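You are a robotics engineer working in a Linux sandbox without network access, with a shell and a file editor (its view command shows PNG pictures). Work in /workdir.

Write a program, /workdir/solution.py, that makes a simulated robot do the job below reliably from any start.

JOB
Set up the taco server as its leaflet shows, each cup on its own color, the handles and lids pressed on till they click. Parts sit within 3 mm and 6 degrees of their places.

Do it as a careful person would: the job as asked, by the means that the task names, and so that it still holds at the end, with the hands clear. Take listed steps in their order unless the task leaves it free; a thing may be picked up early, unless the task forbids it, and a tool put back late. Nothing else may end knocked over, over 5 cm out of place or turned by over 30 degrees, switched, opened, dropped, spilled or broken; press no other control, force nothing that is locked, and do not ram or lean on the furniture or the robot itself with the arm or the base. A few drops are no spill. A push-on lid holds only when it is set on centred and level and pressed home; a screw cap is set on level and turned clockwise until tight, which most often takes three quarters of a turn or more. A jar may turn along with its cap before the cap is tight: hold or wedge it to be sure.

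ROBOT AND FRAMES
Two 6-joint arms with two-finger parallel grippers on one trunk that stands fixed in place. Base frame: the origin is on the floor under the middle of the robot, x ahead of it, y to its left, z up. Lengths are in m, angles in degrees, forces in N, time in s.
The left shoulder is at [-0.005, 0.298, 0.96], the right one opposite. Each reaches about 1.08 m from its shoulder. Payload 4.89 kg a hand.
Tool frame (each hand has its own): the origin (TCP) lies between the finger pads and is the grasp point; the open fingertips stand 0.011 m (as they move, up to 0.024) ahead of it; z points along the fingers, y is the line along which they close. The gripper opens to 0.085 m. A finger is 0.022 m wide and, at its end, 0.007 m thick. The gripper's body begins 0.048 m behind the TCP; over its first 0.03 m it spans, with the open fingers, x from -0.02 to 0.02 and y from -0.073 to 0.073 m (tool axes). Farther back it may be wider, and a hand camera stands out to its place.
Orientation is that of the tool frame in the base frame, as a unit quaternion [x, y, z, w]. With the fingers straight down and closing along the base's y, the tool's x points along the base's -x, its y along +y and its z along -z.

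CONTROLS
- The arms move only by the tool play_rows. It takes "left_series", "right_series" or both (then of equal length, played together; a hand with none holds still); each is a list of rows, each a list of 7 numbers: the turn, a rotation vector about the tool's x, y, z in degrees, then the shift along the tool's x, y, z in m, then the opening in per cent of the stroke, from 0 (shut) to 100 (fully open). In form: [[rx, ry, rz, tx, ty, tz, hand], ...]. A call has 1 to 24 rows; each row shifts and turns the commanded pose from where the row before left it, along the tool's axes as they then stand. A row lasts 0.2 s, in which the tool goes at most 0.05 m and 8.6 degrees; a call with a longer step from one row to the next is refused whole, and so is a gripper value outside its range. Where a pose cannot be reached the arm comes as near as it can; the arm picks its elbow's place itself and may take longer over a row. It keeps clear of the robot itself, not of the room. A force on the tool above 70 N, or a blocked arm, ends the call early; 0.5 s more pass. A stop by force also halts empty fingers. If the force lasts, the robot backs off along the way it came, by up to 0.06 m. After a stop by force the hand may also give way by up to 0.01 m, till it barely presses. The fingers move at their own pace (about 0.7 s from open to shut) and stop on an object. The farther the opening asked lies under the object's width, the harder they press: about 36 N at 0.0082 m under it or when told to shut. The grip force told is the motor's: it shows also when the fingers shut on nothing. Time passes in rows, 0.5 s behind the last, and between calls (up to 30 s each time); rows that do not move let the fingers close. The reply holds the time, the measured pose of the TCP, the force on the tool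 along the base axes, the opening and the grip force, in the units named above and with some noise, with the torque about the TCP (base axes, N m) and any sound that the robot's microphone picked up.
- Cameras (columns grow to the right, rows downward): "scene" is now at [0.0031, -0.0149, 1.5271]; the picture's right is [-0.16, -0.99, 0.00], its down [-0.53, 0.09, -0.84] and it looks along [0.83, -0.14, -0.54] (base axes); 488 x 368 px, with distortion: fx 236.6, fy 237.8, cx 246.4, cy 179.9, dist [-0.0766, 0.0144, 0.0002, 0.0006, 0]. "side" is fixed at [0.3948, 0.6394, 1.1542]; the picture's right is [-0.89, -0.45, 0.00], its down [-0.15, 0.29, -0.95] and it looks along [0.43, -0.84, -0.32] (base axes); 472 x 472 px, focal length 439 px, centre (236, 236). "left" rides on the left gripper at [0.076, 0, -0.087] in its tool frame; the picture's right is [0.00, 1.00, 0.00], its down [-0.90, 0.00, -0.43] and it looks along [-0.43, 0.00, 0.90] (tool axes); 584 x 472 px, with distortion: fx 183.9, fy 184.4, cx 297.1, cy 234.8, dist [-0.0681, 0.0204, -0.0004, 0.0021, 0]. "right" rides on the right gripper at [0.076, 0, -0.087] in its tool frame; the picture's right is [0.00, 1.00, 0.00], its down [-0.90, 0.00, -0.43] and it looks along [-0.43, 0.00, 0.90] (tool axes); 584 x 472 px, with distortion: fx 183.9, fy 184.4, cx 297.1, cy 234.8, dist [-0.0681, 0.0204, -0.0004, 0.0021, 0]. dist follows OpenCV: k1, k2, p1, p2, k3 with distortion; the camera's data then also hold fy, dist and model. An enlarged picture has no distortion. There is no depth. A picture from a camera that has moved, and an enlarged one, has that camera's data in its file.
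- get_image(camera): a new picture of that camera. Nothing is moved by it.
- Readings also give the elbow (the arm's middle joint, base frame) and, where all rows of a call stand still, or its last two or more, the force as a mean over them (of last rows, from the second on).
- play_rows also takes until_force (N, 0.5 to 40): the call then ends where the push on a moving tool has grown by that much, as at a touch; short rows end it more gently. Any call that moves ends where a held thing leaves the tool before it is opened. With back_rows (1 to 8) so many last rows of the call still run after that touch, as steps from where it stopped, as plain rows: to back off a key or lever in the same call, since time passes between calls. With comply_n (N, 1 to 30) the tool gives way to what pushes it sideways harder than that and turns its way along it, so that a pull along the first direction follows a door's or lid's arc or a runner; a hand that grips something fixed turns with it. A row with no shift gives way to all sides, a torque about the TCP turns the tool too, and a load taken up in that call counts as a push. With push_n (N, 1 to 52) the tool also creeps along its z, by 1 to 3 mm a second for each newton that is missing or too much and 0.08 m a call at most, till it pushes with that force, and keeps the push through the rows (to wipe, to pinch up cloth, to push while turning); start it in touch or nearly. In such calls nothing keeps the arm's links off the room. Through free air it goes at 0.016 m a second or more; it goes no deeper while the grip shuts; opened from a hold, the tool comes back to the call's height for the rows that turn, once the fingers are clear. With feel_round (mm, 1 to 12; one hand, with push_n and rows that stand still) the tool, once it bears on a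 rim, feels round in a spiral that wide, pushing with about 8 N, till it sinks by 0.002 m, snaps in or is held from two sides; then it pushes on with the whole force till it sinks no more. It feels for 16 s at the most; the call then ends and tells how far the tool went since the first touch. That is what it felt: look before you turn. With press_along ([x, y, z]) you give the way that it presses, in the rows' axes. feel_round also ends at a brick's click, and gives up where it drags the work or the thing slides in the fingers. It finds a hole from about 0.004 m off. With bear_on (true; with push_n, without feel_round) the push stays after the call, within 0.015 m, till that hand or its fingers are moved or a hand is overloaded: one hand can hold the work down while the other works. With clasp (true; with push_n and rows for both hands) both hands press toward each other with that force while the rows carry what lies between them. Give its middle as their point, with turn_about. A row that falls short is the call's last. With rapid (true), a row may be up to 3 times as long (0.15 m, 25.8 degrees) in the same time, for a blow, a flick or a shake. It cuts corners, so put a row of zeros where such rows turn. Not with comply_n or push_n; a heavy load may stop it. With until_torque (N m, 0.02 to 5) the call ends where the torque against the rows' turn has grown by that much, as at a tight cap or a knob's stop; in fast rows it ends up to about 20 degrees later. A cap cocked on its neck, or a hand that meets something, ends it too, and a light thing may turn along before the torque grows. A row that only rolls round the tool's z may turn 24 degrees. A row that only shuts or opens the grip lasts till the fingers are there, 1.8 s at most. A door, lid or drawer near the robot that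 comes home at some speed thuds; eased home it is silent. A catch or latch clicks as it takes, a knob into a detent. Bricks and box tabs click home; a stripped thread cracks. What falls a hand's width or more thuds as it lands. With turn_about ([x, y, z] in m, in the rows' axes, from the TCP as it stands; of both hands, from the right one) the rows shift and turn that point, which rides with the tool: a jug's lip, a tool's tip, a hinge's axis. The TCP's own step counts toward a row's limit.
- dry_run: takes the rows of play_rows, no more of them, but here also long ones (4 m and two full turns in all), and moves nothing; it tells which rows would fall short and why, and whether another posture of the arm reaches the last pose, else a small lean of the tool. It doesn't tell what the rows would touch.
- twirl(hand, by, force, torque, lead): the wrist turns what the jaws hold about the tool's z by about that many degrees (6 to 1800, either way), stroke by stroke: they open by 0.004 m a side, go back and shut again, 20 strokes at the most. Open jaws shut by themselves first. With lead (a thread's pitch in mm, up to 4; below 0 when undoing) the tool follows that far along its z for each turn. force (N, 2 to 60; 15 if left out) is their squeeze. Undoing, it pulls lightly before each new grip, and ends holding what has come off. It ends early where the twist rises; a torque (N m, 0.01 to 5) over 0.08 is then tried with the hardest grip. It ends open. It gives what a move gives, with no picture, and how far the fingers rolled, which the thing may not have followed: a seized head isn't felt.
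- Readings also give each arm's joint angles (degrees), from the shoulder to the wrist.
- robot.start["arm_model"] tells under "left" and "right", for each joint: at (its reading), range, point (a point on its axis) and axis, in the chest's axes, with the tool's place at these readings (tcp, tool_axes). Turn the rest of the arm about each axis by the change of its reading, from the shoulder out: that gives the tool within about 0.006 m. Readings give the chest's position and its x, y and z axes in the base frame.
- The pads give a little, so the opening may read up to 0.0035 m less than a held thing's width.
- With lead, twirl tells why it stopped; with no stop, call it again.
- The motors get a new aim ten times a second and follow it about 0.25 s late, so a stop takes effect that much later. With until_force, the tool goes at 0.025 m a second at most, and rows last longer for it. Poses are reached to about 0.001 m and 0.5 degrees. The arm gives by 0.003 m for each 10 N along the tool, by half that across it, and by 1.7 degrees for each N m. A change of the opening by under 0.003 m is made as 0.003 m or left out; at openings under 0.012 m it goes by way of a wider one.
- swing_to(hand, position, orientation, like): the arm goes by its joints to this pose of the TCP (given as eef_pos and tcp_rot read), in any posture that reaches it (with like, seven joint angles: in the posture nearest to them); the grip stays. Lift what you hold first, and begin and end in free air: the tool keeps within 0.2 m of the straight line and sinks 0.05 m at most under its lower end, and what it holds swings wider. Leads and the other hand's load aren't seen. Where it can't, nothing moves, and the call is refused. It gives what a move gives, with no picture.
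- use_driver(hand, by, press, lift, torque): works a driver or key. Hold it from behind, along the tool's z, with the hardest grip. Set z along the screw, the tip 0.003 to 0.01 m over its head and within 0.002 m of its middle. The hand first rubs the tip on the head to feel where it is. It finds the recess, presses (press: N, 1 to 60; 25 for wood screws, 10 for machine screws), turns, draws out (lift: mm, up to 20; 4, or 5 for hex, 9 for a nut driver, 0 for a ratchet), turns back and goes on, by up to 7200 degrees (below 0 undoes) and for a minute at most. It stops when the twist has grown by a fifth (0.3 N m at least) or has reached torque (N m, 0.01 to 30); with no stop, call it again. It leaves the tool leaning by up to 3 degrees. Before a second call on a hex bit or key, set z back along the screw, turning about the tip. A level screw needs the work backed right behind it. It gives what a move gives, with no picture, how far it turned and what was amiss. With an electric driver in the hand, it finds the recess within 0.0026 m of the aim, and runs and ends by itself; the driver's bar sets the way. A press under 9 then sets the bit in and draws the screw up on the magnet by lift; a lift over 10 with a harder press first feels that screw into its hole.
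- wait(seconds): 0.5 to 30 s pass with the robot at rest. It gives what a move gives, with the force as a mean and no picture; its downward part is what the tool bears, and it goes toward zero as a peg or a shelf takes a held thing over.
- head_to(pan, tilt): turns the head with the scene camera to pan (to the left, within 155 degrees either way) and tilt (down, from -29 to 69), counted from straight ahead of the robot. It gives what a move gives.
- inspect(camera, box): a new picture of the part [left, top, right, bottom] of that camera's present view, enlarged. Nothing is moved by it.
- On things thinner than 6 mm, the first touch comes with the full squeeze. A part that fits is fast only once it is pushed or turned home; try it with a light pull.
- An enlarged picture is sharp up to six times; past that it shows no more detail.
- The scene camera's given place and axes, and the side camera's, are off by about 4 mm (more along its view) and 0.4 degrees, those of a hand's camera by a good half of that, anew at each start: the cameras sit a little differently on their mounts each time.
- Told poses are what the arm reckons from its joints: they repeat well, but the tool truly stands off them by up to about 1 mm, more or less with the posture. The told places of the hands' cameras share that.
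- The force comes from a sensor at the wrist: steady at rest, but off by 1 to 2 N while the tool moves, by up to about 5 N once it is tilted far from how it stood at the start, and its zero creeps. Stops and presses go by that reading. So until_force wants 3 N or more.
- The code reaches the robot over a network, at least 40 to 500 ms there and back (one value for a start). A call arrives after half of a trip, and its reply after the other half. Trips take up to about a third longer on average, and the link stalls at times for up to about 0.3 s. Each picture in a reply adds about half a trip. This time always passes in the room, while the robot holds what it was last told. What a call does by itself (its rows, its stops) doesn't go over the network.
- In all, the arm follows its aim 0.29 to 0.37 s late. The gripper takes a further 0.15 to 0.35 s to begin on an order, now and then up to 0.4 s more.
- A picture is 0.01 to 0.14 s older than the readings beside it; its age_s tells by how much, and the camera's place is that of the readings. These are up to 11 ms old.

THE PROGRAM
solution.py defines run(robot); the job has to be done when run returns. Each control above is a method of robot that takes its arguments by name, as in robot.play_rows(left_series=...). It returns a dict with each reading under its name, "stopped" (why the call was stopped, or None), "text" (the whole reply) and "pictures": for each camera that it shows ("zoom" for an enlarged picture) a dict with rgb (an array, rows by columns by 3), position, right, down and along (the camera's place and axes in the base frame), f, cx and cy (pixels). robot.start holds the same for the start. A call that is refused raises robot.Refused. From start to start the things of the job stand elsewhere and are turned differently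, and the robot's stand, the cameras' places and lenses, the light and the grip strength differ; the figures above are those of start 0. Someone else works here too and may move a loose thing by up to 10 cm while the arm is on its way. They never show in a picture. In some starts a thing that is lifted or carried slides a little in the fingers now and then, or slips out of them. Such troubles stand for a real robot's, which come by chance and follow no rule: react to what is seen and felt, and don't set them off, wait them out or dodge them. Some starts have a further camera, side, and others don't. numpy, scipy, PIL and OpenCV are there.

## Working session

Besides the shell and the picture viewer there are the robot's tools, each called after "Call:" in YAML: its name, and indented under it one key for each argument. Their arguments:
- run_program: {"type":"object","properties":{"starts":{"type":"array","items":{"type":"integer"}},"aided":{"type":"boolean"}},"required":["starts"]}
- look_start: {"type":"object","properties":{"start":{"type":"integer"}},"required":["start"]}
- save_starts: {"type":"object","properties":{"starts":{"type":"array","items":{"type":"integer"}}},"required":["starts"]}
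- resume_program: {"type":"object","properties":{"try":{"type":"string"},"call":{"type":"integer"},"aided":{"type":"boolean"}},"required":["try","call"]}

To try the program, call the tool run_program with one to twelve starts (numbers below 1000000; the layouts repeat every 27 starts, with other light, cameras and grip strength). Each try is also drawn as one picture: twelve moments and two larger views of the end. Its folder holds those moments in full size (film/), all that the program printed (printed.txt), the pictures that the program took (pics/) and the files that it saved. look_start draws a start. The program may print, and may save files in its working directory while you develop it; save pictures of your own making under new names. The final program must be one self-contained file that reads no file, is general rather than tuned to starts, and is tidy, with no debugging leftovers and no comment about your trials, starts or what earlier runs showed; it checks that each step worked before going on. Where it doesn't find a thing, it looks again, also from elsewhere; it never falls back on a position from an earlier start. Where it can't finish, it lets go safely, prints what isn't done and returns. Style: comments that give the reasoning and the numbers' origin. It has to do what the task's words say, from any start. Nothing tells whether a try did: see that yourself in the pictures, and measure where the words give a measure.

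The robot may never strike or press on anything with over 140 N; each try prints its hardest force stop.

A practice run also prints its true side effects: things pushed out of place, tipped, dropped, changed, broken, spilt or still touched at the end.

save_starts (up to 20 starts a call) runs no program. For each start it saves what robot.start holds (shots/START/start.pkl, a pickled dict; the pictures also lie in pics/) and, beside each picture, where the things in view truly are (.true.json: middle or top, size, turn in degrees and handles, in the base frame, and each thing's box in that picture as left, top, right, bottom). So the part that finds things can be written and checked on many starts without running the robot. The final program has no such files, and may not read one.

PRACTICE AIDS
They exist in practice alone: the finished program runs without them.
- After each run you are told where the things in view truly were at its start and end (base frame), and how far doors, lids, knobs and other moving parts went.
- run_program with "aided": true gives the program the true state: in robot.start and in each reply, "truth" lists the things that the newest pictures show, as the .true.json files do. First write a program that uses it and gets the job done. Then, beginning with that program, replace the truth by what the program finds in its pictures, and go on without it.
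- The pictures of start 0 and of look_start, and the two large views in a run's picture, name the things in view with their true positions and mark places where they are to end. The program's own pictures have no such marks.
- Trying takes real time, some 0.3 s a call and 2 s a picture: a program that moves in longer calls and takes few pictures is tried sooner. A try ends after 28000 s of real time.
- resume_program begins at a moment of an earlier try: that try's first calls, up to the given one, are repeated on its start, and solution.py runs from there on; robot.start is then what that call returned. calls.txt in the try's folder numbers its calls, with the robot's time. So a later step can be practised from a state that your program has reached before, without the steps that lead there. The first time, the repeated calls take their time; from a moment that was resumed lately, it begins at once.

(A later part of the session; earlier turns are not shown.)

```bash
cd /workdir && cat src/a_head.py src/b_shapes.py
```

```text
"""Set up the taco server as its leaflet shows.

The leaflet's order is kept: four dividers into the slots, the tie rod through
them, two handles, three cups, three lids, three spoons, three shells.

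Every part is known by a wire model of its edges. Parts are found by matching
these models to enlarged pictures and measured by fitting them to the edges:
once before the grasp, once in the hand over their place, and once after the
release. Grasps and routes are chosen against a model of the arms and of all
that was seen on the table. Lengths are in metres and angles in degrees, but the
parts' drawings are in millimetres. A pose is a 4 x 4 matrix.
"""
import itertools
from collections import namedtuple
from functools import cache, cached_property

import cv2
import numpy as np
from scipy import ndimage
from scipy.optimize import least_squares
from scipy.spatial import KDTree
from scipy.spatial.transform import Rotation

MM = 0.001


class Setback(Exception):
    """A step did not work out; it may be tried again."""


class Lost(Setback):
    """Something is not where it was thought to be: the table has to be looked over again."""


# --------------------------------------------------------------------------
# Poses
# --------------------------------------------------------------------------

X, Y, Z = np.eye(3)
# The tool with its fingers down and its camera on the robot's side.
DOWN = np.diag([-1.0, 1.0, -1.0, 1.0])
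inv = np.linalg.inv


def norm(v):
    return np.linalg.norm(v, axis=-1)


def unit(v):
    v = np.asarray(v, float)
    return v / np.maximum(norm(v), 1e-12)[..., None]


def dot(a, b):
    return np.einsum('...i,...i->...', a, b)


def shift(v):
    """The pose (or poses) of a shift by v."""
    v = np.asarray(v, float)
    pose = np.tile(np.eye(4), v.shape[:-1] + (1, 1))
    pose[..., :3, 3] = v
    return pose


def turn(axis, degrees=1.0):
    """The pose (or poses) of a turn by the rotation vector axis * degrees."""
    vector = np.asarray(degrees, float)[..., None] * axis
    pose = shift(np.zeros_like(vector))
    matrix = Rotation.from_rotvec(vector.reshape(-1, 3), degrees=True).as_matrix()
    pose[..., :3, :3] = matrix.reshape(vector.shape + (3,))
    return pose


def motion(six):
    """A shift and a rotation vector as one pose."""
    return shift(six[..., :3]) @ turn(six[..., 3:])


def six_of(pose):
    """The inverse of motion."""
    return np.r_[pose[:3, 3], Rotation.from_matrix(pose[:3, :3]).as_rotvec(degrees=True)]


def frame(origin, x, y, z):
    pose = shift(origin)
    pose[:3, :3] = np.column_stack([x, y, z])
    return pose


def place_of(pose):
    return pose[..., :3, 3]


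def moved_to(pose, place):
    """The same orientation at another place."""
    return shift(place - place_of(pose)) @ pose


def carry(pose, points):
    """Points given in the pose's frame, in the frame that the pose is given in."""
    points = np.asarray(points, float)
    origin = place_of(pose) if points.ndim == 1 else pose[..., None, :3, 3]
    return swing(pose, points) + origin


def swing(pose, vectors):
    return vectors @ np.swapaxes(pose[..., :3, :3], -1, -2)


def heading(v):
    return np.degrees(np.arctan2(v[..., 1], v[..., 0]))


def angle_between(a, b):
    return np.degrees(np.arccos(np.clip(dot(unit(a), unit(b)), -1, 1)))


def turn_onto(a, b):
    """The least turn that takes direction a to direction b."""
    return turn(unit(np.cross(a, b)), angle_between(a, b))


def lattice(*axes):
    """Every combination of the values given for each axis, one a row."""
    return np.stack(np.meshgrid(*axes, indexing='ij'), -1).reshape(-1, len(axes)).astype(float)


def corners_of(boxes):
    return np.vstack([lattice(*box.T) for box in boxes])


def span(reach, step):
    """Steps from -reach to reach, with zero among them."""
    count = int(reach / step + 1e-6)
    return np.arange(-count, count + 1) * step


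# --------------------------------------------------------------------------
# The kit, in millimetres, as measured on the parts
# --------------------------------------------------------------------------

# The base's frame lies in the middle of its top: x runs toward the cups' end,
# y toward the green well.
BASE_HALF = (162, 100)
BASE_THICK = 20
SLOTS_X = (-112, -68, -24, 20)
WELL_X, WELL_DEPTH = 76, 9
WELLS_Y = {'white': -64, 'red': 0, 'green': 64}
SPOON_X, SPOON_DEPTH = 120, 15
HANDLE_X, HANDLE_LEG, HANDLE_BAR, HANDLE_PIN = 148, 32, 34, 12
ROD_Y, ROD_Z = 69, 26
ROD_SHAFT, ROD_KNOB = 146, 16
CUP_HEIGHT = 38
LID_SKIRT, LID_TOP, LID_KNOB_TOP = 6, 8, 21
SHELL_HEIGHT = 55
# The board that the rod, the handles and the spoons come on, from the middle of its top.
BOARD_THICK = 18
BOARD_ROD, BOARD_HANDLES, BOARD_SPOONS, BOARD_ROW = (75, -22, 8), (-105, -5), (70, 105, 140), 18


class Shape:
    """The wire model of a part.

    Each edge sample has a centre, a tangent and a radius: it stands for one side
    of a tube's outline, or, with radius 0, for a sharp edge. A sharp edge shows
    if one of its two faces does, or, if it is 'faint', only against the
    background. 'darker' tells on which side of it the picture is darker, if any.
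    """

    def __init__(self, name, round_about=None):
        self.name = name
        self.round_about = round_about  # the index of its axis, if it is round
        self.samples = []
        self.patches = {}  # colour: points that have it; a search starts from the very first
        self.upturned = {}  # colour: what it looks like when the part lies upside down
        self.solids = []   # (low corner, high corner) of boxes that cover the part
        self.flesh = []    # points on it and in it
        self.rests = []    # the poses in which it is laid out over the table top; bare table last
        self.tumbles = []  # further poses in which it may come to rest after a fall
        self.alike = [np.eye(4)]  # turns that leave the part as it is
        self.twins = [np.eye(4)]  # turns that only a close look tells apart
        self.spins = []           # wrong turns in which it fits its place all the same
        self.elbow_room = 6 * MM  # a second sighting within this is the same part
        self.squeeze = 10 * MM    # how far under its width the jaws are sent: the full force
        self.brittle = False
        self.give = 0.0           # how far it rocks aside, without harm, in its place
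        if round_about is not None:
            self.alike = turn(np.eye(3)[round_about], np.arange(0, 360, 15))

    def edge(self, path, radius=0.0, faces=(0, 0), faint=False, darker=0):
        path = np.asarray(path, float)
        middle = (path[1:] + path[:-1]) / 2
        faces = [np.broadcast_to(face, middle.shape) for face in faces]
        traits = np.broadcast_to([radius * MM, faint, darker], middle.shape)
        self.samples.append(np.hstack([middle * MM, unit(np.diff(path, axis=0)), *faces, traits]))

    def tube(self, path, radius, dark=False):
        for side in (1, -1):
            self.edge(path, side * radius, darker=-side * dark)
        for start, end in zip(path, path[1:]):
            hoop = swing(turn_onto(Z, end - start), circle(0 * Z, radius, int(10 + 2 * radius)))
            self.flesh.extend(line(start, end, 2)[:, None] + hoop)

    def ring(self, centre, radius, count, axis=Z, hole=False, taper=0.0, **traits):
        """The rim of a round face that looks along axis, or of a hole in such a face."""
        path = circle(centre, radius, count, axis)
        outward = unit(path[1:] + path[:-1] - 2 * np.asarray(centre))
        self.edge(path, faces=(axis, axis if hole else outward + taper * axis), **traits)

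    def polygon(self, corners, counts, **traits):
        for start, end, count in zip(corners, corners[1:] + corners[:1], counts):
            self.edge(line(start, end, count), **traits)

    def block(self, low, high, counts):
        """The twelve edges of a box, with so many samples along each axis."""
        for along in range(3):
            a, b = (along + 1) % 3, (along + 2) % 3
            for side_a, side_b in itertools.product((-1, 1), repeat=2):
                ends = np.array([low, high], float)
                ends[:, a] = (high if side_a > 0 else low)[a]
                ends[:, b] = (high if side_b > 0 else low)[b]
                self.edge(line(*ends, counts[along]),
                          faces=(side_a * np.eye(3)[a], side_b * np.eye(3)[b]))

    def patch(self, colour, points):
        self.patches[colour] = np.vstack([*self.patches.get(colour, ()), np.multiply(points, MM)])

    def solid(self, low, high):
        self.solids.append(np.array([low, high], float) * MM)

    def slab(self, low, high):
        """A box that the part fills to the corners."""
        self.solid(low, high)
        self.flesh.append(filling(low, high, 3))

    def drum(self, radii, heights):
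        """A round piece of the part, about its z."""
        for (radius, z), share in itertools.product(zip(radii, heights), (1, 0.85, 0.6, 0.3)):
            self.flesh.append(circle(z * Z, share * radius, int(90 * share ** 2)))

    def rest(self, height, axis=Z, degrees=0, fallen=False):
        (self.tumbles if fallen else self.rests).append(shift(Z * height * MM) @ turn(axis, degrees))

    @cached_property
    def wire(self):
        return np.vstack(self.samples)

    @cached_property
    def body(self):
        """Points that fill the part."""
        return np.vstack([self.wire[self.wire[:, 12] == 0, :3], *[points * MM for points in self.flesh]])

    @cached_property
    def bounds(self):
        corners = np.vstack(self.solids)
        return np.array([corners.min(0), corners.max(0)])

    @cached_property
    def middle(self):
        return self.bounds.mean(0)

    @cached_property
    def radius(self):
        return norm(self.wire[:, :3] - self.middle).max()

    @cached_property
    def plain_rests(self):
        """Its rests that need no holder."""
        return [rest for rest in self.rests[-1:] + self.tumbles
                if carry(rest, self.body)[:, 2].min() < 2 * MM]

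    def grounded(self, pose, floor):
        """The pose raised or lowered till the part touches a floor of that height."""
        return shift((floor - carry(pose, self.body)[:, 2].min()) * Z) @ pose

    def toppled(self, pose, floor):
        """The pose tipped into the nearest rest on such a floor."""
        ups = [(rest @ alike)[2, :3] for rest in self.plain_rests for alike in self.alike]
        up, middle = max(swing(pose, np.array(ups)), key=lambda up: up[2]), carry(pose, self.middle)
        return self.grounded(shift(middle) @ turn_onto(up, Z) @ shift(-middle) @ pose, floor)


def line(start, end, count):
    return np.linspace(start, end, count + 1)


def filling(low, high, step):
    return lattice(*[np.linspace(a, b, int((b - a) / step) + 2) for a, b in zip(low, high)])


def circle(centre, radius, count, axis=Z):
    first = np.roll(np.abs(axis), 1) * radius
    return centre + swing(turn(axis, np.linspace(0, 360, count + 1)), first)


def base_shape():
    shape = Shape('base')
    low, high = (-BASE_HALF[0], -BASE_HALF[1], -BASE_THICK), (*BASE_HALF, 0)
    shape.block(low, high, (24, 16, 1))
    shape.slab(low, high)
    shape.rest(BASE_THICK)
    for x in SLOTS_X:
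        corners = [(x + 3.2, -55, 0), (x + 3.2, 55, 0), (x - 3.2, 55, 0), (x - 3.2, -55, 0)]
        shape.polygon(corners, (9, 1, 9, 1), darker=1)
    for colour in ('red', 'green', 'white'):
        y = WELLS_Y[colour]
        shape.ring((WELL_X, y, 0), 24.5, 16, hole=True)
        shape.ring((SPOON_X, y, 0), 4.3, 8, hole=True, darker=1)
        shape.patch(colour, circle((WELL_X, y, -WELL_DEPTH / 2), 13, 6)[1:])
    for x, y in lattice((-HANDLE_X, HANDLE_X), (-HANDLE_LEG, HANDLE_LEG)):
        shape.ring((x, y, 0), 4.1, 8, hole=True, darker=1)
    return shape


def divider_shape():
    """The origin lies where the plate stands on the base; the hole is at +y."""
    shape = Shape('divider')
    shape.block((-3, -78, 0), (3, 78, 42), (4, 20, 8))
    shape.slab((-3, -78, 0), (3, 78, 42))
    shape.slab((-3, -55, -10), (3, 55, 0))
    for side in (1, -1):
        shape.ring((3 * side, ROD_Y, ROD_Z), 3.8, 10, side * X, hole=True)
        shape.polygon([(2.7 * side, y, z) for y, z in ((55, 0), (55, -9.6), (-55, -9.6), (-55, 0))],
                      (2, 10, 2), faces=(side * X, side * X))
    shape.patch('wood', [(0, y, 40) for y in (0, 72, -72, 25, -25, 50, -50)])
    shape.patch('wood', [(0, y, 6) for y in (0, 70, -70)])
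    shape.twins.append(turn(Z, 180))
    shape.rest(14)  # in its stand
    for degrees in (90, -90):
        shape.rest(3, Y, degrees, fallen=True)
    return shape


def rack_shape():
    """The base with its dividers, which still show when other parts hide most of it."""
    shape = base_shape()
    for x in SLOTS_X:
        shape.block((x - 3, -78, -3), (x + 3, 78, 42), (1, 10, 4))
    shape.samples = [rows[(rows[:, 2] > 0) | (i < len(BASE.samples))]
                     for i, rows in enumerate(shape.samples)]
    return shape


def rod_shape():
    """The origin lies where the shaft leaves the knob; the tip points along -x."""
    shape = Shape('tie rod', round_about=0)
    shape.tube(line((3 - ROD_SHAFT, 0, 0), (-6, 0, 0), 22), 3)
    shape.tube(line((1, 0, 0), (ROD_KNOB - 1, 0, 0), 6), 8, dark=True)
    shape.ring((ROD_KNOB, 0, 0), 7.7, 20, X, faint=True)
    shape.ring((0, 0, 0), 7.9, 20, -X, faint=True)
    shape.ring((-ROD_SHAFT, 0, 0), 1, 6, -X, faint=True, taper=0.7)
    shape.solid((-ROD_SHAFT, -3, -3), (0, 3, 3))
    shape.solid((0, -8, -8), (ROD_KNOB, 8, 8))
    shape.patch('black', [(9, 0, 0), (9, 4, 0), (9, -4, 0), (13, 0, 0), (5, 0, 0)])
    shape.patch('steel', line((-20, 0, 0), (-140, 0, 0), 6))
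    shape.rest(BOARD_THICK + BOARD_ROD[2])
    shape.rest(8, -Y, 2)
    return shape


def handle_shape():
    """The origin lies between the collars' undersides; the bar runs along y."""
    shape = Shape('handle')
    shape.alike.append(turn(Z, 180))
    shape.tube(line((0, -20, HANDLE_BAR), (0, 20, HANDLE_BAR), 8), 4.9)
    shape.solid((-5, -32, 29), (5, 32, 39))
    shape.patch('black', (0, 0, HANDLE_BAR))
    bend = np.radians(np.linspace(0, 90, 5))
    for side in (1, -1):
        y = side * HANDLE_LEG
        shape.tube(line((0, y, 6), (0, y, 22), 4), 4.9)
        shape.tube(np.c_[0 * bend, side * (20 + 12 * np.cos(bend)), 22 + 12 * np.sin(bend)], 4.9)
        shape.tube(line((0, y, -10), (0, y, -2), 2), 3.8)
        shape.ring((0, y, 0), 7.5, 12, -Z, faint=True)
        shape.solid((-5, y - 5, 3), (5, y + 5, 32))
        shape.solid((-7, y - 7, 0), (7, y + 7, 3))
        shape.solid((-4, y - 4, -HANDLE_PIN), (4, y + 4, 0))
        shape.flesh.append(circle((0, y, -HANDLE_PIN), 3, 8))
        shape.patch('black', [(0, y, 4), (0, y, 18), (0, side * 28, 30), (0, side * 15, HANDLE_BAR)])
    shape.patch('not black', [(0, 0, 12), (0, 0, 50), (0, 48, 20), (0, -48, 20)])
    shape.rest(BOARD_THICK)
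    shape.rest(HANDLE_PIN)
    shape.rest(7.5, Y, 94.4)
    return shape


def cup_shape(colour):
    shape = Shape(colour + ' cup', round_about=2)
    shape.ring((0, 0, CUP_HEIGHT), 27, 36)
    shape.ring((0, 0, CUP_HEIGHT), 24, 18, hole=True)
    shape.ring((0, 0, 1), 23.6, 28, -Z, taper=0.2)
    shape.tube(line((0, 0, 28), (0, 0, 37), 2), 27)
    shape.solid((-24, -24, 0), (24, 24, CUP_HEIGHT))
    heights = np.arange(0, CUP_HEIGHT, 2)
    shape.drum(np.minimum(23.6 + heights / 8, 27), heights)
    shape.patch(colour, [(0, 0, 35), *circle((0, 0, 36), 19, 8)[1:]])
    shape.squeeze = 4.5 * MM
    shape.rest(0)
    shape.rest(23.4, Y, 83, fallen=True)
    shape.rest(CUP_HEIGHT, Y, 180, fallen=True)
    return shape


def lid_shape():
    """The lid is clear: both sides of its skirt show."""
    shape = Shape('lid', round_about=2)
    shape.ring((0, 0, 7.5), 30, 32, faint=True)
    for radius in (30, 28.5):
        shape.ring((0, 0, 0), radius, 20, -Z, faint=True)
    shape.ring((0, 0, LID_KNOB_TOP), 8, 20, faint=True, darker=1, taper=0.3)
    shape.ring((0, 0, LID_TOP), 8.1, 20, -Z, faint=True, darker=-1)
    shape.tube(line((0, 0, 10), (0, 0, 19), 3), 8.6, dark=True)
    shape.solid((-26, -26, 0), (26, 26, LID_TOP))
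    shape.solid((-8, -8, LID_TOP), (8, 8, LID_KNOB_TOP))
    shape.drum([30] * 4, range(0, LID_TOP, 2))
    shape.patch('black', [(0, 0, 16), *circle((0, 0, 16), 5, 4)[1:]])
    shape.patch('not black', circle((0, 0, LID_TOP), 24, 5)[1:])
    shape.rest(0)
    shape.rest(LID_KNOB_TOP, Y, 180, fallen=True)
    shape.rest(22.2, Y, 149.5, fallen=True)  # on its knob and its rim
    shape.rest(26, Y, 60, fallen=True)       # leaning; left alone like that, it falls right way up
    shape.upturned = {'black': 'grey'}
    return shape


def spoon_shape():
    """The origin lies at the stem's end; the bowl is hollow toward -y."""
    shape = Shape('spoon')
    shape.tube(line((0, 0, 2), (0, 0, 14), 2), 4)
    shape.tube(line((0, 0, 16), (0, 0, 60), 12), 4)
    shape.ring((0, 0, 0.5), 3.7, 6, -Z, faint=True)
    around = np.radians(np.linspace(-60, 240, 25))
    shape.edge(np.c_[11 * np.cos(around), 0 * around - 2, 78 + 15.4 * np.sin(around)])
    shape.solid((-4, -4, 0), (4, 4, 64))
    shape.solid((-11, -2.2, 64), (11, 2.2, 93))
    for y, share in lattice((-2.2, 0, 2.2), (1, 0.75, 0.5, 0.25)):
        shape.flesh.append(circle(0 * Y, share, int(60 * share), Y) * (11, 0, 15.4) + (0, y, 78))
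    shape.patch('wood', [(0, 0, 78), (7, 0, 78), (-7, 0, 78), (0, 0, 88), (0, 0, 55), (0, 0, 30)])
    shape.twins.append(turn(Z, 180))
    shape.spins = turn(Z, np.arange(30, 360, 30))
    shape.rest(BOARD_THICK - SPOON_DEPTH)
    shape.rest(4, X, -90)
    shape.rest(4, X, 90, fallen=True)
    return shape


def shell_rim(angles, inset=0):
    """A disc, folded round a radius of 9.3 till its walls lean out by 10.5 degrees."""
    across, along = 60 * np.sin(np.radians(angles)), 61.3 * np.cos(np.radians(angles))
    bend = np.minimum(np.abs(across) / 9.3, np.radians(79.5))
    wall, radius = np.abs(across) - 9.3 * bend, 9.3 - inset
    return np.c_[np.sign(across) * (radius * np.sin(bend) + wall * np.cos(bend)), along,
                 10 - radius * np.cos(bend) + wall * np.sin(bend)]


def shell_shape():
    """The origin lies under the middle of the fold, which runs along y."""
    shape = Shape('shell')
    shape.alike.append(turn(Z, 180))
    shape.edge(shell_rim(np.linspace(0, 360, 73)))
    for side in (1, -1):
        shape.edge(shell_rim(side * np.linspace(40, 140, 15), inset=2.2))
    shape.solid((-12, -60, 0), (12, 60, 25))
    shape.solid((-16, -45, 25), (16, 45, 44))
    shape.solid((-17, -25, 44), (17, 25, SHELL_HEIGHT))
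    shape.patch('corn', [(0, 0, 25), (0, 50, 10), (0, -50, 10), (11, 0, 42), (-11, 0, 42),
                         (0, 28, 20), (0, -28, 20)])
    rim = shell_rim(np.linspace(-90, 90, 91))
    shape.flesh.extend(np.linspace(rim, rim * (1, -1, 1), 31))
    shape.brittle, shape.give = True, 1.2 * MM
    shape.rest(8)  # in its rack
    shape.rest(0)
    shape.rest(7.5, Y, 79.5, fallen=True)
    return shape


def board_shape():
    shape = Shape('board')
    shape.block((-160, -35, -BOARD_THICK), (160, 35, 0), (24, 10, 1))
    shape.slab((-160, -35, -BOARD_THICK), (160, 35, 0))
    for x in (-45, 45):
        shape.solid((x - 6, -29, 0), (x + 6, -15, 8.5))  # the rod's rests
    for x, leg in lattice(BOARD_HANDLES, (-HANDLE_LEG, HANDLE_LEG)):
        shape.ring((x + leg, BOARD_ROW, 0), 4.3, 10, hole=True, darker=1)
    for x in BOARD_SPOONS:
        shape.ring((x, BOARD_ROW, 0), 4.3, 10, hole=True, darker=1)
    shape.patch('wood', [(x, -5, 0) for x in (0, -150, 150, -100, 100, -50, 50)])
    shape.twins.append(turn(Z, 180))
    shape.rest(BOARD_THICK)
    return shape


def leaflet_shape():
    """An A3 sheet that leans back. It is only there to be kept clear of."""
    shape = Shape('leaflet')
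    shape.polygon([(0, -210, 0), (0, 210, 0), (0, 210, 297), (0, -210, 297)], (28, 20, 28, 20),
                  faces=(-X, -X))
    shape.solid((-5, -210, 0), (10, 210, 297))
    shape.patch('not table', lattice([0], (0, -195, 195), (15, 70, 150)))
    shape.patch('table', lattice([-15], (-230, 230), (0, 50)))
    shape.rest(0, Y, 30)
    shape.elbow_room = 0.1 * X
    return shape


def edge_shape():
    """A stretch of the table's front edge; x runs into the table."""
    shape = Shape('edge of the table')
    shape.edge(line((0, -400, 0), (0, 400, 0), 80))
    shape.solid((0, -400, -2), (2, 400, 0))
    return shape


BASE, DIVIDER, ROD, HANDLE = base_shape(), divider_shape(), rod_shape(), handle_shape()
LID, SPOON, SHELL = lid_shape(), spoon_shape(), shell_shape()
RACK, BOARD, LEAFLET, EDGE = rack_shape(), board_shape(), leaflet_shape(), edge_shape()
CUPS = {colour: cup_shape(colour) for colour in WELLS_Y}
ON_THE_BOARD = {
    ROD: shift(np.array([BOARD_ROD]) * MM),
    HANDLE: shift(lattice(BOARD_HANDLES, [BOARD_ROW], [0]) * MM) @ turn(Z, 90),
    SPOON: shift(lattice(BOARD_SPOONS, [BOARD_ROW], [-SPOON_DEPTH]) * MM),
}
```

```bash
cd /workdir && cat src/i_seats.py src/j_hand.py src/k_job.py src/z_run.py
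```

```text
# --------------------------------------------------------------------------
# The places on the base
# --------------------------------------------------------------------------

class Seat:
    """A part's place in the base's frame. The part goes into it by depth, against outward."""

    def __init__(self, shape, place, depth, outward=Z, short=0, snap=0):
        self.shape, self.pose = shape, shift(np.multiply(place, MM))
        self.depth, self.outward = depth * MM, outward
        self.short = short * MM  # the hand lets go this far before the end
        self.snap = snap * MM    # the last stretch, which takes a press
        self.keeper = None       # the seat whose part holds this one in
        self.part = None
        self.clicked = self.done = False
        self.adopted = False     # was its part last found in it, rather than put there?
        self.setbacks, self.failed_grips = 0, []

    @property
    def locked(self):
        return self.clicked or bool(self.keeper and self.keeper.part)

    def vacate(self):
        """Give up the part that is in this place."""
        part, self.part, self.done = self.part, None, False
        part.seated = False
        return part

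    def holds(self, pose, base, raised=0.0):
        """Is a part with that pose at this place, or at most so far straight over it?"""
        shape, pose = self.shape, inv(base.pose @ self.pose) @ pose
        angle = min(norm(six_of(pose @ alike)[3:]) for alike in shape.alike)
        if shape.round_about is not None:
            angle = np.degrees(np.arccos(min(pose[shape.round_about, shape.round_about], 1)))
        off = carry(pose, shape.middle) - shape.middle
        print('   misfit', shape.name, (off / MM).round(1), '%.1f' % angle, file=LOG)  # DEV
        # A little inside the 3 mm and 6 degrees that are asked for.
        return norm(off - np.clip(off[2], 0, raised) * Z) < 2.5 * MM and angle < 5


def seats_in_order():
    """All places, step by step as on the leaflet."""
    dividers = [Seat(DIVIDER, (x, 0, 0), 10) for x in SLOTS_X[::-1]]
    # The knob is heavy: let go of sooner, the rod would lever a divider out of its slot.
    rod = Seat(ROD, (SLOTS_X[-1] + 3, ROD_Y, ROD_Z), ROD_SHAFT, X, short=42)
    handles = [Seat(HANDLE, (x, 0, 0), HANDLE_PIN, snap=8) for x in (-HANDLE_X, HANDLE_X)]
    cups = [Seat(CUPS[colour], (WELL_X, y, -WELL_DEPTH), WELL_DEPTH) for colour, y in WELLS_Y.items()]
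    lids = [Seat(LID, (WELL_X, y, CUP_HEIGHT - WELL_DEPTH - LID_SKIRT), LID_SKIRT, snap=4)
            for y in WELLS_Y.values()]
    spoons = [Seat(SPOON, (SPOON_X, y, -SPOON_DEPTH), SPOON_DEPTH) for y in WELLS_Y.values()]
    # The middle shell comes last, so that only one has to go in beside others.
    bays = np.convolve(SLOTS_X, (0.5, 0.5), 'valid')[[0, 2, 1]]
    shells = [Seat(SHELL, (x, 0, 0), 30) for x in bays]
    for seat, keeper in (*zip(cups, lids), *itertools.product([*dividers, rod], [rod])):
        seat.keeper = keeper
    return [dividers, [rod], handles, cups, lids, spoons, shells]


# --------------------------------------------------------------------------
# Taking, placing and pressing one part
# --------------------------------------------------------------------------

class Handling:
    """One arm at work on one part."""

    TOUCH, GENTLE = 6, 3.5  # newtons; the force sensor errs by up to 2 N

    def __init__(self, survey, arm, part):
        self.survey, self.room, self.arm, self.part = survey, survey.room, arm, part
        self.origin = part.pose  # where the part was taken

    def look(self, twins=(np.eye(4),)):
        """Measure the resting part from where the hand is now."""
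        part = self.part
        view = self.arm.camera.view(part.surround(0.015))
        lean = 3 if part.shape in (HANDLE, SPOON, SHELL) else 0
        fits = [best_fit(part.shape, part.pose @ twin, [view], (3 * MM, 3 * MM, 0, lean, lean, 3),
                         (1 * MM, 1 * MM, 0.4 * MM, 0.3, 0.3, 0.5), self.room.screens(but=part))
                for twin in twins]
        fit = max(fits, key=lambda fit: fit.score)
        if fit.score > 0.3:
            part.pose = fit.pose
        elif not part.astray:  # else it has just been seen from all sides
            self.survey.miss(part)
            raise Lost(f'the {part.shape.name} is not where it was')

    def hover(self):
        self.room.travel(self.arm, self.room.lookout(self.arm, self.part.middle, 0.22))

    def look_from_the_side(self):
        """Tell which end of a divider has the hole: from above it does not show."""
        arm, part = self.arm, self.part
        across = swing(part.pose, X)
        across *= np.sign(across @ (part.middle - arm.root))
        self.room.travel(arm, self.room.lookout(arm, part.middle, 0.2, unit(0.8 * across - Z)))
        self.look(part.shape.twins)

    def take(self, grip):
        arm, part, room = self.arm, self.part, self.room
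        arm.opening = min(grip.width + 16 * MM, STROKE)
        room.travel(arm, part.pose @ grip.pose @ shift(-STAND_OFF * Z))
        self.look()
        tool, planner = part.pose @ grip.pose, Planner(room, part)
        opening, cost = planner.opening(tool, grip.width)
        if not np.isfinite(cost + planner.strain(arm, tool, LIFT * Z)):
            raise Setback(f'the {part.shape.name} needs another grip')
        arm.opening = opening
        arm.move(tool @ shift(-STAND_OFF * Z), settle=3)
        if arm.move(tool, until_force=10):
            arm.move(tool @ shift(-STAND_OFF * Z))
            raise Lost(f'the fingers met something on their way to the {part.shape.name}')
        arm.held, arm.hold, arm.held_width = part, inv(arm.pose) @ part.pose, grip.width
        if part.shape.brittle:
            square_on = abs(grip.pose[0, 1]) > 0.98 and not part.astray
            arm.pinch_lightly(grip.width, (0.3 if square_on else 1.5) * MM)
        else:
            arm.jaws(max(grip.width - part.shape.squeeze, 0))
        # The pads give by up to 3.5 mm.
        if not arm.is_holding or abs(arm.width - grip.width) > 3.5 * MM:
            self.let_go()
            part.astray = True
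            raise Setback(f'the jaws missed the {part.shape.name}')
        self.origin = part.pose
        if arm.nudge(LIFT * Z, 8 * MM) or not arm.is_holding:
            raise Setback(f'the {part.shape.name} did not come along')

    def sight(self, mouth, lead):
        """Measure the base round a point on it, and how the part sits in the hand."""
        arm, part, room = self.arm, self.part, self.room
        part.pose = arm.pose @ arm.hold
        views = self.survey.views_on_base(arm, np.vstack(
            [part.surround(0.01), mouth + lattice((-0.08, 0.08), (-0.08, 0.08), (0, 0.04))]))
        pads = arm.pose @ shift((tip_ahead(arm.width) - 6 * MM) * Z)
        # A part slides and turns in the plane of the pads; only a round bar can also roll in them.
        roll = 2 if part.shape is HANDLE else 0
        fit = best_fit(part.shape, part.pose, views, (4 * MM, 0.7 * MM, 4 * MM, roll, 6, roll),
                       (0.6 * MM, 0.6 * MM, 0.6 * MM, 0.2, 0.5, 0.2), room.screens(but=part), pads, lead)
        if fit.score < 0.25 or not arm.is_holding:
            raise Setback(f'the {part.shape.name} is not seen in the hand')
        part.pose, arm.hold = fit.pose, inv(arm.pose) @ fit.pose

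    def sink(self, tool, inward, near_enough):
        """Go along inward to a tool pose, feeling for the way if need be. Gives what is left to go."""
        arm, brittle = self.arm, self.part.shape.brittle
        gentle = brittle or inward[2] > -0.5  # a level push of 6 N slides the base
        arm.move(shift((not brittle) * 0.5 * MM * inward) @ tool, 3 * MM,
                 until_force=self.GENTLE if gentle else self.TOUCH)
        if place_of(tool - arm.pose) @ inward > near_enough and arm.is_holding and not gentle:
            arm.push(inward, 14, feel_round=3)
        return place_of(tool - arm.pose) @ inward

    def insert(self, seat, goal):
        """Bring the held part to its goal in the seat, by sight first and then by touch."""
        arm, base = self.arm, self.room.base
        goal, way = inv(base.pose) @ goal, seat.depth - seat.short

        def tool(out):
            return base.pose @ shift(out * seat.outward) @ goal @ inv(arm.hold)

        self.room.travel(arm, tool(way + HOVER))
        # Each new try aims a little to another side.
        asides = iter(np.r_[[0 * Z], circle(0 * Z, 1.5 * MM, 4, seat.outward)[::-1]])
        for lead in (0.12, 0.03, 0.03, 0, 0, 0):  # at first the part most likely sits as it was taken
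            self.sight(carry(base.pose, place_of(seat.pose) * (1, 1, 0)), lead)
            off = six_of(inv(arm.pose) @ tool(way + HOVER))
            if norm(off[:3]) < 5 * MM and norm(off[3:]) < 4:
                aside = shift(swing(base.pose, next(asides)))
                arm.move(aside @ tool(way + 5 * MM))
                left = self.sink(aside @ tool(0), -swing(base.pose, seat.outward),
                                 3 * MM if seat.snap else 1.5 * MM)
                print('   to go %.1f' % (left * 1e3), file=LOG)  # DEV
                if left < max(2.5 * MM, seat.snap):
                    return
            arm.move(tool(way + HOVER))
        raise Setback(f'the {self.part.shape.name} does not go into its place')

    def lay_down(self, goal):
        """Set the held part on the table, or back into its holder."""
        tool = goal @ inv(self.arm.hold)
        self.room.travel(self.arm, shift(LIFT * Z) @ tool)
        self.sink(tool, -Z, 4 * MM)

    def let_go(self):
        arm, part = self.arm, self.part
        part.pose = arm.pose @ arm.hold
        opening, _ = Planner(self.room, part).opening(arm.pose, arm.held_width)
        arm.jaws(max(opening or 12 * MM, arm.width + 3 * MM))
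        arm.held = None
        arm.move(arm.pose @ shift(-STAND_OFF * Z), 0.01)

    def empty(self):
        """Free the hand after a setback. Put back or fallen, the part has to be looked at anew."""
        arm = self.arm
        arm.follow([], 4)  # jaws that lost their part take a moment to shut
        if arm.is_holding:
            try:
                self.lay_down(self.origin)
            except Setback:
                arm.nudge((self.room.height - arm.pose[2, 3]) * Z, 5 * MM, until_force=self.GENTLE)
        self.let_go()
        self.part.astray = True

    def push_aside(self, grip, goal):
        """Push the part toward a goal with the shut fingertips, as far as it goes easily."""
        arm, part = self.arm, self.part
        tool = part.pose @ grip.pose
        arm.opening, part.astray = 0.0, True
        self.room.travel(arm, tool @ shift(-STAND_OFF * Z))
        arm.move(tool, 5 * MM, until_force=self.GENTLE)
        arm.nudge(place_of(goal - part.pose), 4 * MM, until_force=self.GENTLE)
        part.pose = shift(place_of(arm.pose - tool) * (1, 1, 0)) @ part.pose
        arm.move(arm.pose @ shift(-STAND_OFF * Z))

    def poise(self, tip, yaws):
        """Bring the shut fingertips to a point, pointing down and turned by one of the yaws."""
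        arm, room = self.arm, self.room
        turns = turn(Z, heading(swing(room.base.pose, X)) + np.array(yaws))
        tools = shift(tip + tip_ahead(0) * Z) @ turns @ DOWN
        _, roll, strain = arm.posture(tools)
        arm.opening = 0.0
        room.travel(arm, tools[np.argmin(np.where(room.allows(arm, tools), strain + abs(roll), np.inf))])

    def press(self, forces):
        """Press on the part's top with shut fingers, ever harder. Tells whether it clicked."""
        arm, part, rig = self.arm, self.part, self.room.rig
        rig.clicked = False
        self.poise(carry(part.pose, part.shape.bounds[1] * Z) + 8 * MM * Z, (0, 90, 180, 270))
        arm.nudge(-20 * MM * Z, 3 * MM, until_force=self.TOUCH)
        for force in forces:
            if not rig.clicked:
                arm.push(-Z, force, 1.6)
        arm.nudge(0.07 * Z)  # up to 25 mm of this only take the strain off the arm
        return rig.clicked

    def shove(self, seat):
        """Push the tie rod home by its knob."""
        arm, base = self.arm, self.room.base
        behind = np.array([ROD_KNOB * MM + PAD_HALF_WIDTH, 0, -7 * MM])
        outward = swing(base.pose, seat.outward)
        end = carry(base.pose @ seat.pose, behind)
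        way = place_of(self.part.pose - base.pose @ seat.pose) @ outward + 8 * MM
        self.poise(end + way * outward, (0, 180))
        arm.nudge(-(way + 3 * MM) * outward, 3 * MM, until_force=self.GENTLE)
        self.part.pose = shift(max((place_of(arm.pose) - end) @ outward, 0) * outward) @ base.pose @ seat.pose
        arm.nudge(5 * MM * outward)
        arm.nudge(STAND_OFF * Z)


# --------------------------------------------------------------------------
# The job
# --------------------------------------------------------------------------

class Job:
    PATIENCE = 10  # setbacks at one place
    PRESSES = (15, 25, 35, 45, 52)  # newtons; a push fit takes up to 45

    def __init__(self, robot):
        self.rig = Rig(robot)
        self.room = Room(self.rig)
        self.survey = Survey(self.room)
        self.steps = seats_in_order()
        self.due = []       # the seats of the steps that have been begun
        self.hand = None    # the handling that is under way
        self.upset = False  # has something gone wrong since the last look round?

    def handle(self, part, arm=None):
        """Put an arm to work on a part, with the other arm out of its way."""
        arm = arm or self.rig.arms[0]
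        self.survey.park(self.rig.other(arm))
        if not arm.camera.trued:
            self.survey.true_up(arm.camera)
        self.hand = Handling(self.survey, arm, part)
        return self.hand

    def plan(self, seat, parts):
        """One of the parts and its next move: into the seat or, failing that, to a handier place."""
        planners = [Planner(self.room, part, seat) for part in parts]
        for move in (Planner.direct, Planner.staged, Planner.pushed):
            plans = list(filter(all, zip(planners, map(move, planners))))
            if plans:  # the most awkward part goes first, while there is most room on the base
                planner, transfer = max(plans, key=lambda plan: plan[1].cost)
                return planner.part, (planner.is_doubtful(transfer.grip) and planner.pushed()) or transfer
        return None

    def make_room(self, parts):
        """A seated fellow that hems in one of the parts, and the move that takes it away."""
        pairs = [(norm(seat.part.middle - part.middle), seat) for part in parts for seat in self.due
                 if seat.part and seat.shape is part.shape and not seat.locked]
        for distance, seat in sorted(pairs, key=lambda pair: pair[0]):
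            transfer = distance < 0.1 and Planner(self.room, seat.part, seat).staged()
            if transfer:
                return seat.vacate(), transfer
        return None

    def choose(self, seat, parts):
        """The next move toward filling the seat. Fallen parts go first: they may be in the way."""
        fallen = [part for part in parts if part.astray or self.room.is_on_base(part.middle)]
        choice = (self.plan(seat, fallen) or self.make_room(fallen)
                  or self.plan(seat, [part for part in parts if part not in fallen]))
        if choice:
            return choice
        for part in parts:
            self.survey.miss(part)
        raise Lost(f'no {seat.shape.name} is in sight and in reach')

    def make_move(self, seat, part, transfer):
        """Carry out one move. Tells whether the part is now in the seat, the right way round."""
        hand, base = self.handle(part, transfer.arm), self.room.base
        last_move = seat.holds(transfer.goal @ shift(-seat.short * seat.outward), base)
        seat.failed_grips.append(transfer.grip)  # until it has proved itself
        if transfer.grip.width:
            hand.take(transfer.grip)
            if self.room.is_on_base(place_of(transfer.goal)):
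                self.rig.clicked = False
                hand.insert(seat, transfer.goal)
                seat.clicked, seat.adopted, part.astray = self.rig.clicked, False, False
            else:
                hand.lay_down(transfer.goal)
            hand.let_go()
            seat.failed_grips.pop()
        else:
            hand.push_aside(transfer.grip, transfer.goal)
        if part.astray:
            self.survey.trace(part)
        return last_move

    def bring(self, seat):
        """Fetch a part and put it into the seat, unless one has fallen into it."""
        room = self.room
        parts = [part for part in room.parts if part.shape is seat.shape and not part.seated]
        for part in parts:
            if not seat.adopted and part.astray and seat.holds(part.pose, room.base, seat.snap):
                self.handle(part).hover()
                seat.adopted = True
                return part
        part, transfer = self.choose(seat, parts)
        if part.shape is DIVIDER and part.pose[2, 2] > 0.9:
            self.handle(part).look_from_the_side()
            part, transfer = self.choose(seat, [part])
        for _ in range(5):
            if self.make_move(seat, part, transfer):
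                return part
            parts = [each for each in parts if each is part or each.astray]
            part, transfer = self.choose(seat, parts)
        raise Setback(f'no grip serves for the {part.shape.name}')

    def is_home(self, seat, views):
        """Measure a seat's part in some views, and compare with its place."""
        part = seat.part
        fit = best_fit(part.shape, part.pose, views, (3 * MM, 3 * MM, 3 * MM, 2, 2, 2),
                       (1 * MM, 1 * MM, 0.7 * MM, 0.5, 0.5, 0.5), self.room.screens(but=part))
        if fit.seen > 15:
            if fit.score < 0.25:
                raise Setback(f'the {part.shape.name} is not in its place')
            part.pose = fit.pose
        return seat.holds(part.pose, self.room.base)

    def check(self, seat):
        """Is the part at its place, as seen from where the hand is now?"""
        return self.is_home(seat, self.survey.views_on_base(self.hand.arm, seat.part.surround(0.05)))

    def finish(self, seat):
        """Bring a part that has entered its seat all the way home. Tells whether it is."""
        shape, hand = seat.shape, self.hand
        home = self.check(seat)
        if seat.snap:
            home = seat.clicked = seat.clicked or hand.press(self.PRESSES)
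        elif not home and shape is ROD:
            hand.shove(seat)
            home = self.check(seat)
        elif not home and shape in (DIVIDER, SPOON):
            hand.press(self.PRESSES[:1])
            home = self.check(seat)
        return home

    def install(self, seat):
        if seat.part:
            self.handle(seat.part).hover()
        else:
            seat.part = self.bring(seat)
            seat.part.seated, seat.part.astray = True, False
        seat.done = self.finish(seat)
        if not seat.done:
            raise Setback(f'the {seat.shape.name} does not sit right')

    def reopen(self, seat, reason):
        """Note a setback at a seat. A part in it is looked at from all sides, and taken out if need be."""
        print(f'Trying again: {reason}.')
        self.upset, seat.done = True, seat.clicked
        seat.setbacks += 1
        if seat.part and not seat.locked and seat.setbacks < self.PATIENCE:
            seat.vacate().astray = True

    def review(self):
        """Look whether later work has moved any part off its place."""
        room, arm = self.room, self.handle(self.room.base).arm
        room.travel(arm, room.lookout(arm, room.base.middle, 0.28))
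        views = self.survey.views_on_base(arm, room.base.surround(0.04))
        fallen = [(part.pose, part.shape.solids) for part in room.parts if part.astray]
        for seat in filter(lambda seat: seat.done, self.due):
            # What has clicked stays put, a lid hides its cup's rim, and a fallen part misleads the fit.
            steady = seat.locked and seat.shape not in (DIVIDER, ROD)
            if not steady and not sunk_share(seat.part.cloud()[:, :3], fallen, 5 * MM):
                try:
                    if not self.is_home(seat, views):
                        raise Setback(f'the {seat.shape.name} has shifted')
                except Setback as setback:
                    self.reopen(seat, setback)

    def look_round(self, setbacks):
        """Bring the room's model up to date after a setback."""
        for part in [part for part in self.room.parts if part.astray]:
            self.survey.trace(part)
        if self.survey.stale:
            self.survey.take_stock((0.03, -0.03, 0)[setbacks % 3])  # from other places each time
        self.upset = False
        self.review()

    def open_seats(self):
        return [seat for seat in self.due if not seat.done and seat.setbacks < self.PATIENCE]

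    def assemble(self):
        self.survey.begin()
        self.survey.take_stock()
        for step in self.steps:
            self.due += step
            while self.open_seats():
                seat = self.open_seats()[0]
                try:
                    if self.upset:
                        self.look_round(seat.setbacks)
                    else:
                        self.install(seat)
                        if not self.open_seats():
                            self.review()
                except (Setback, self.rig.robot.Refused) as setback:
                    self.survey.stale |= isinstance(setback, Lost)
                    self.reopen(seat, setback)
                    self.free_hand()
            if not all(seat.part for seat in self.due):
                raise Setback('a step cannot be finished')

    def free_hand(self):
        if self.hand and self.hand.arm.held:
            self.hand.empty()

    def withdraw(self):
        self.free_hand()
        for arm in self.rig.arms:
            self.survey.park(arm)


def run(robot):
    job = Job(robot)
    for work in (job.assemble, job.withdraw):
        try:
            work()
        except (Setback, robot.Refused) as setback:
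            print(f'Stopped: {setback}.')
    missing = [seat.shape.name for step in job.steps for seat in step if not seat.done]
    print('Not done: ' + ', '.join(missing) if missing else 'The taco server is set up.')
```

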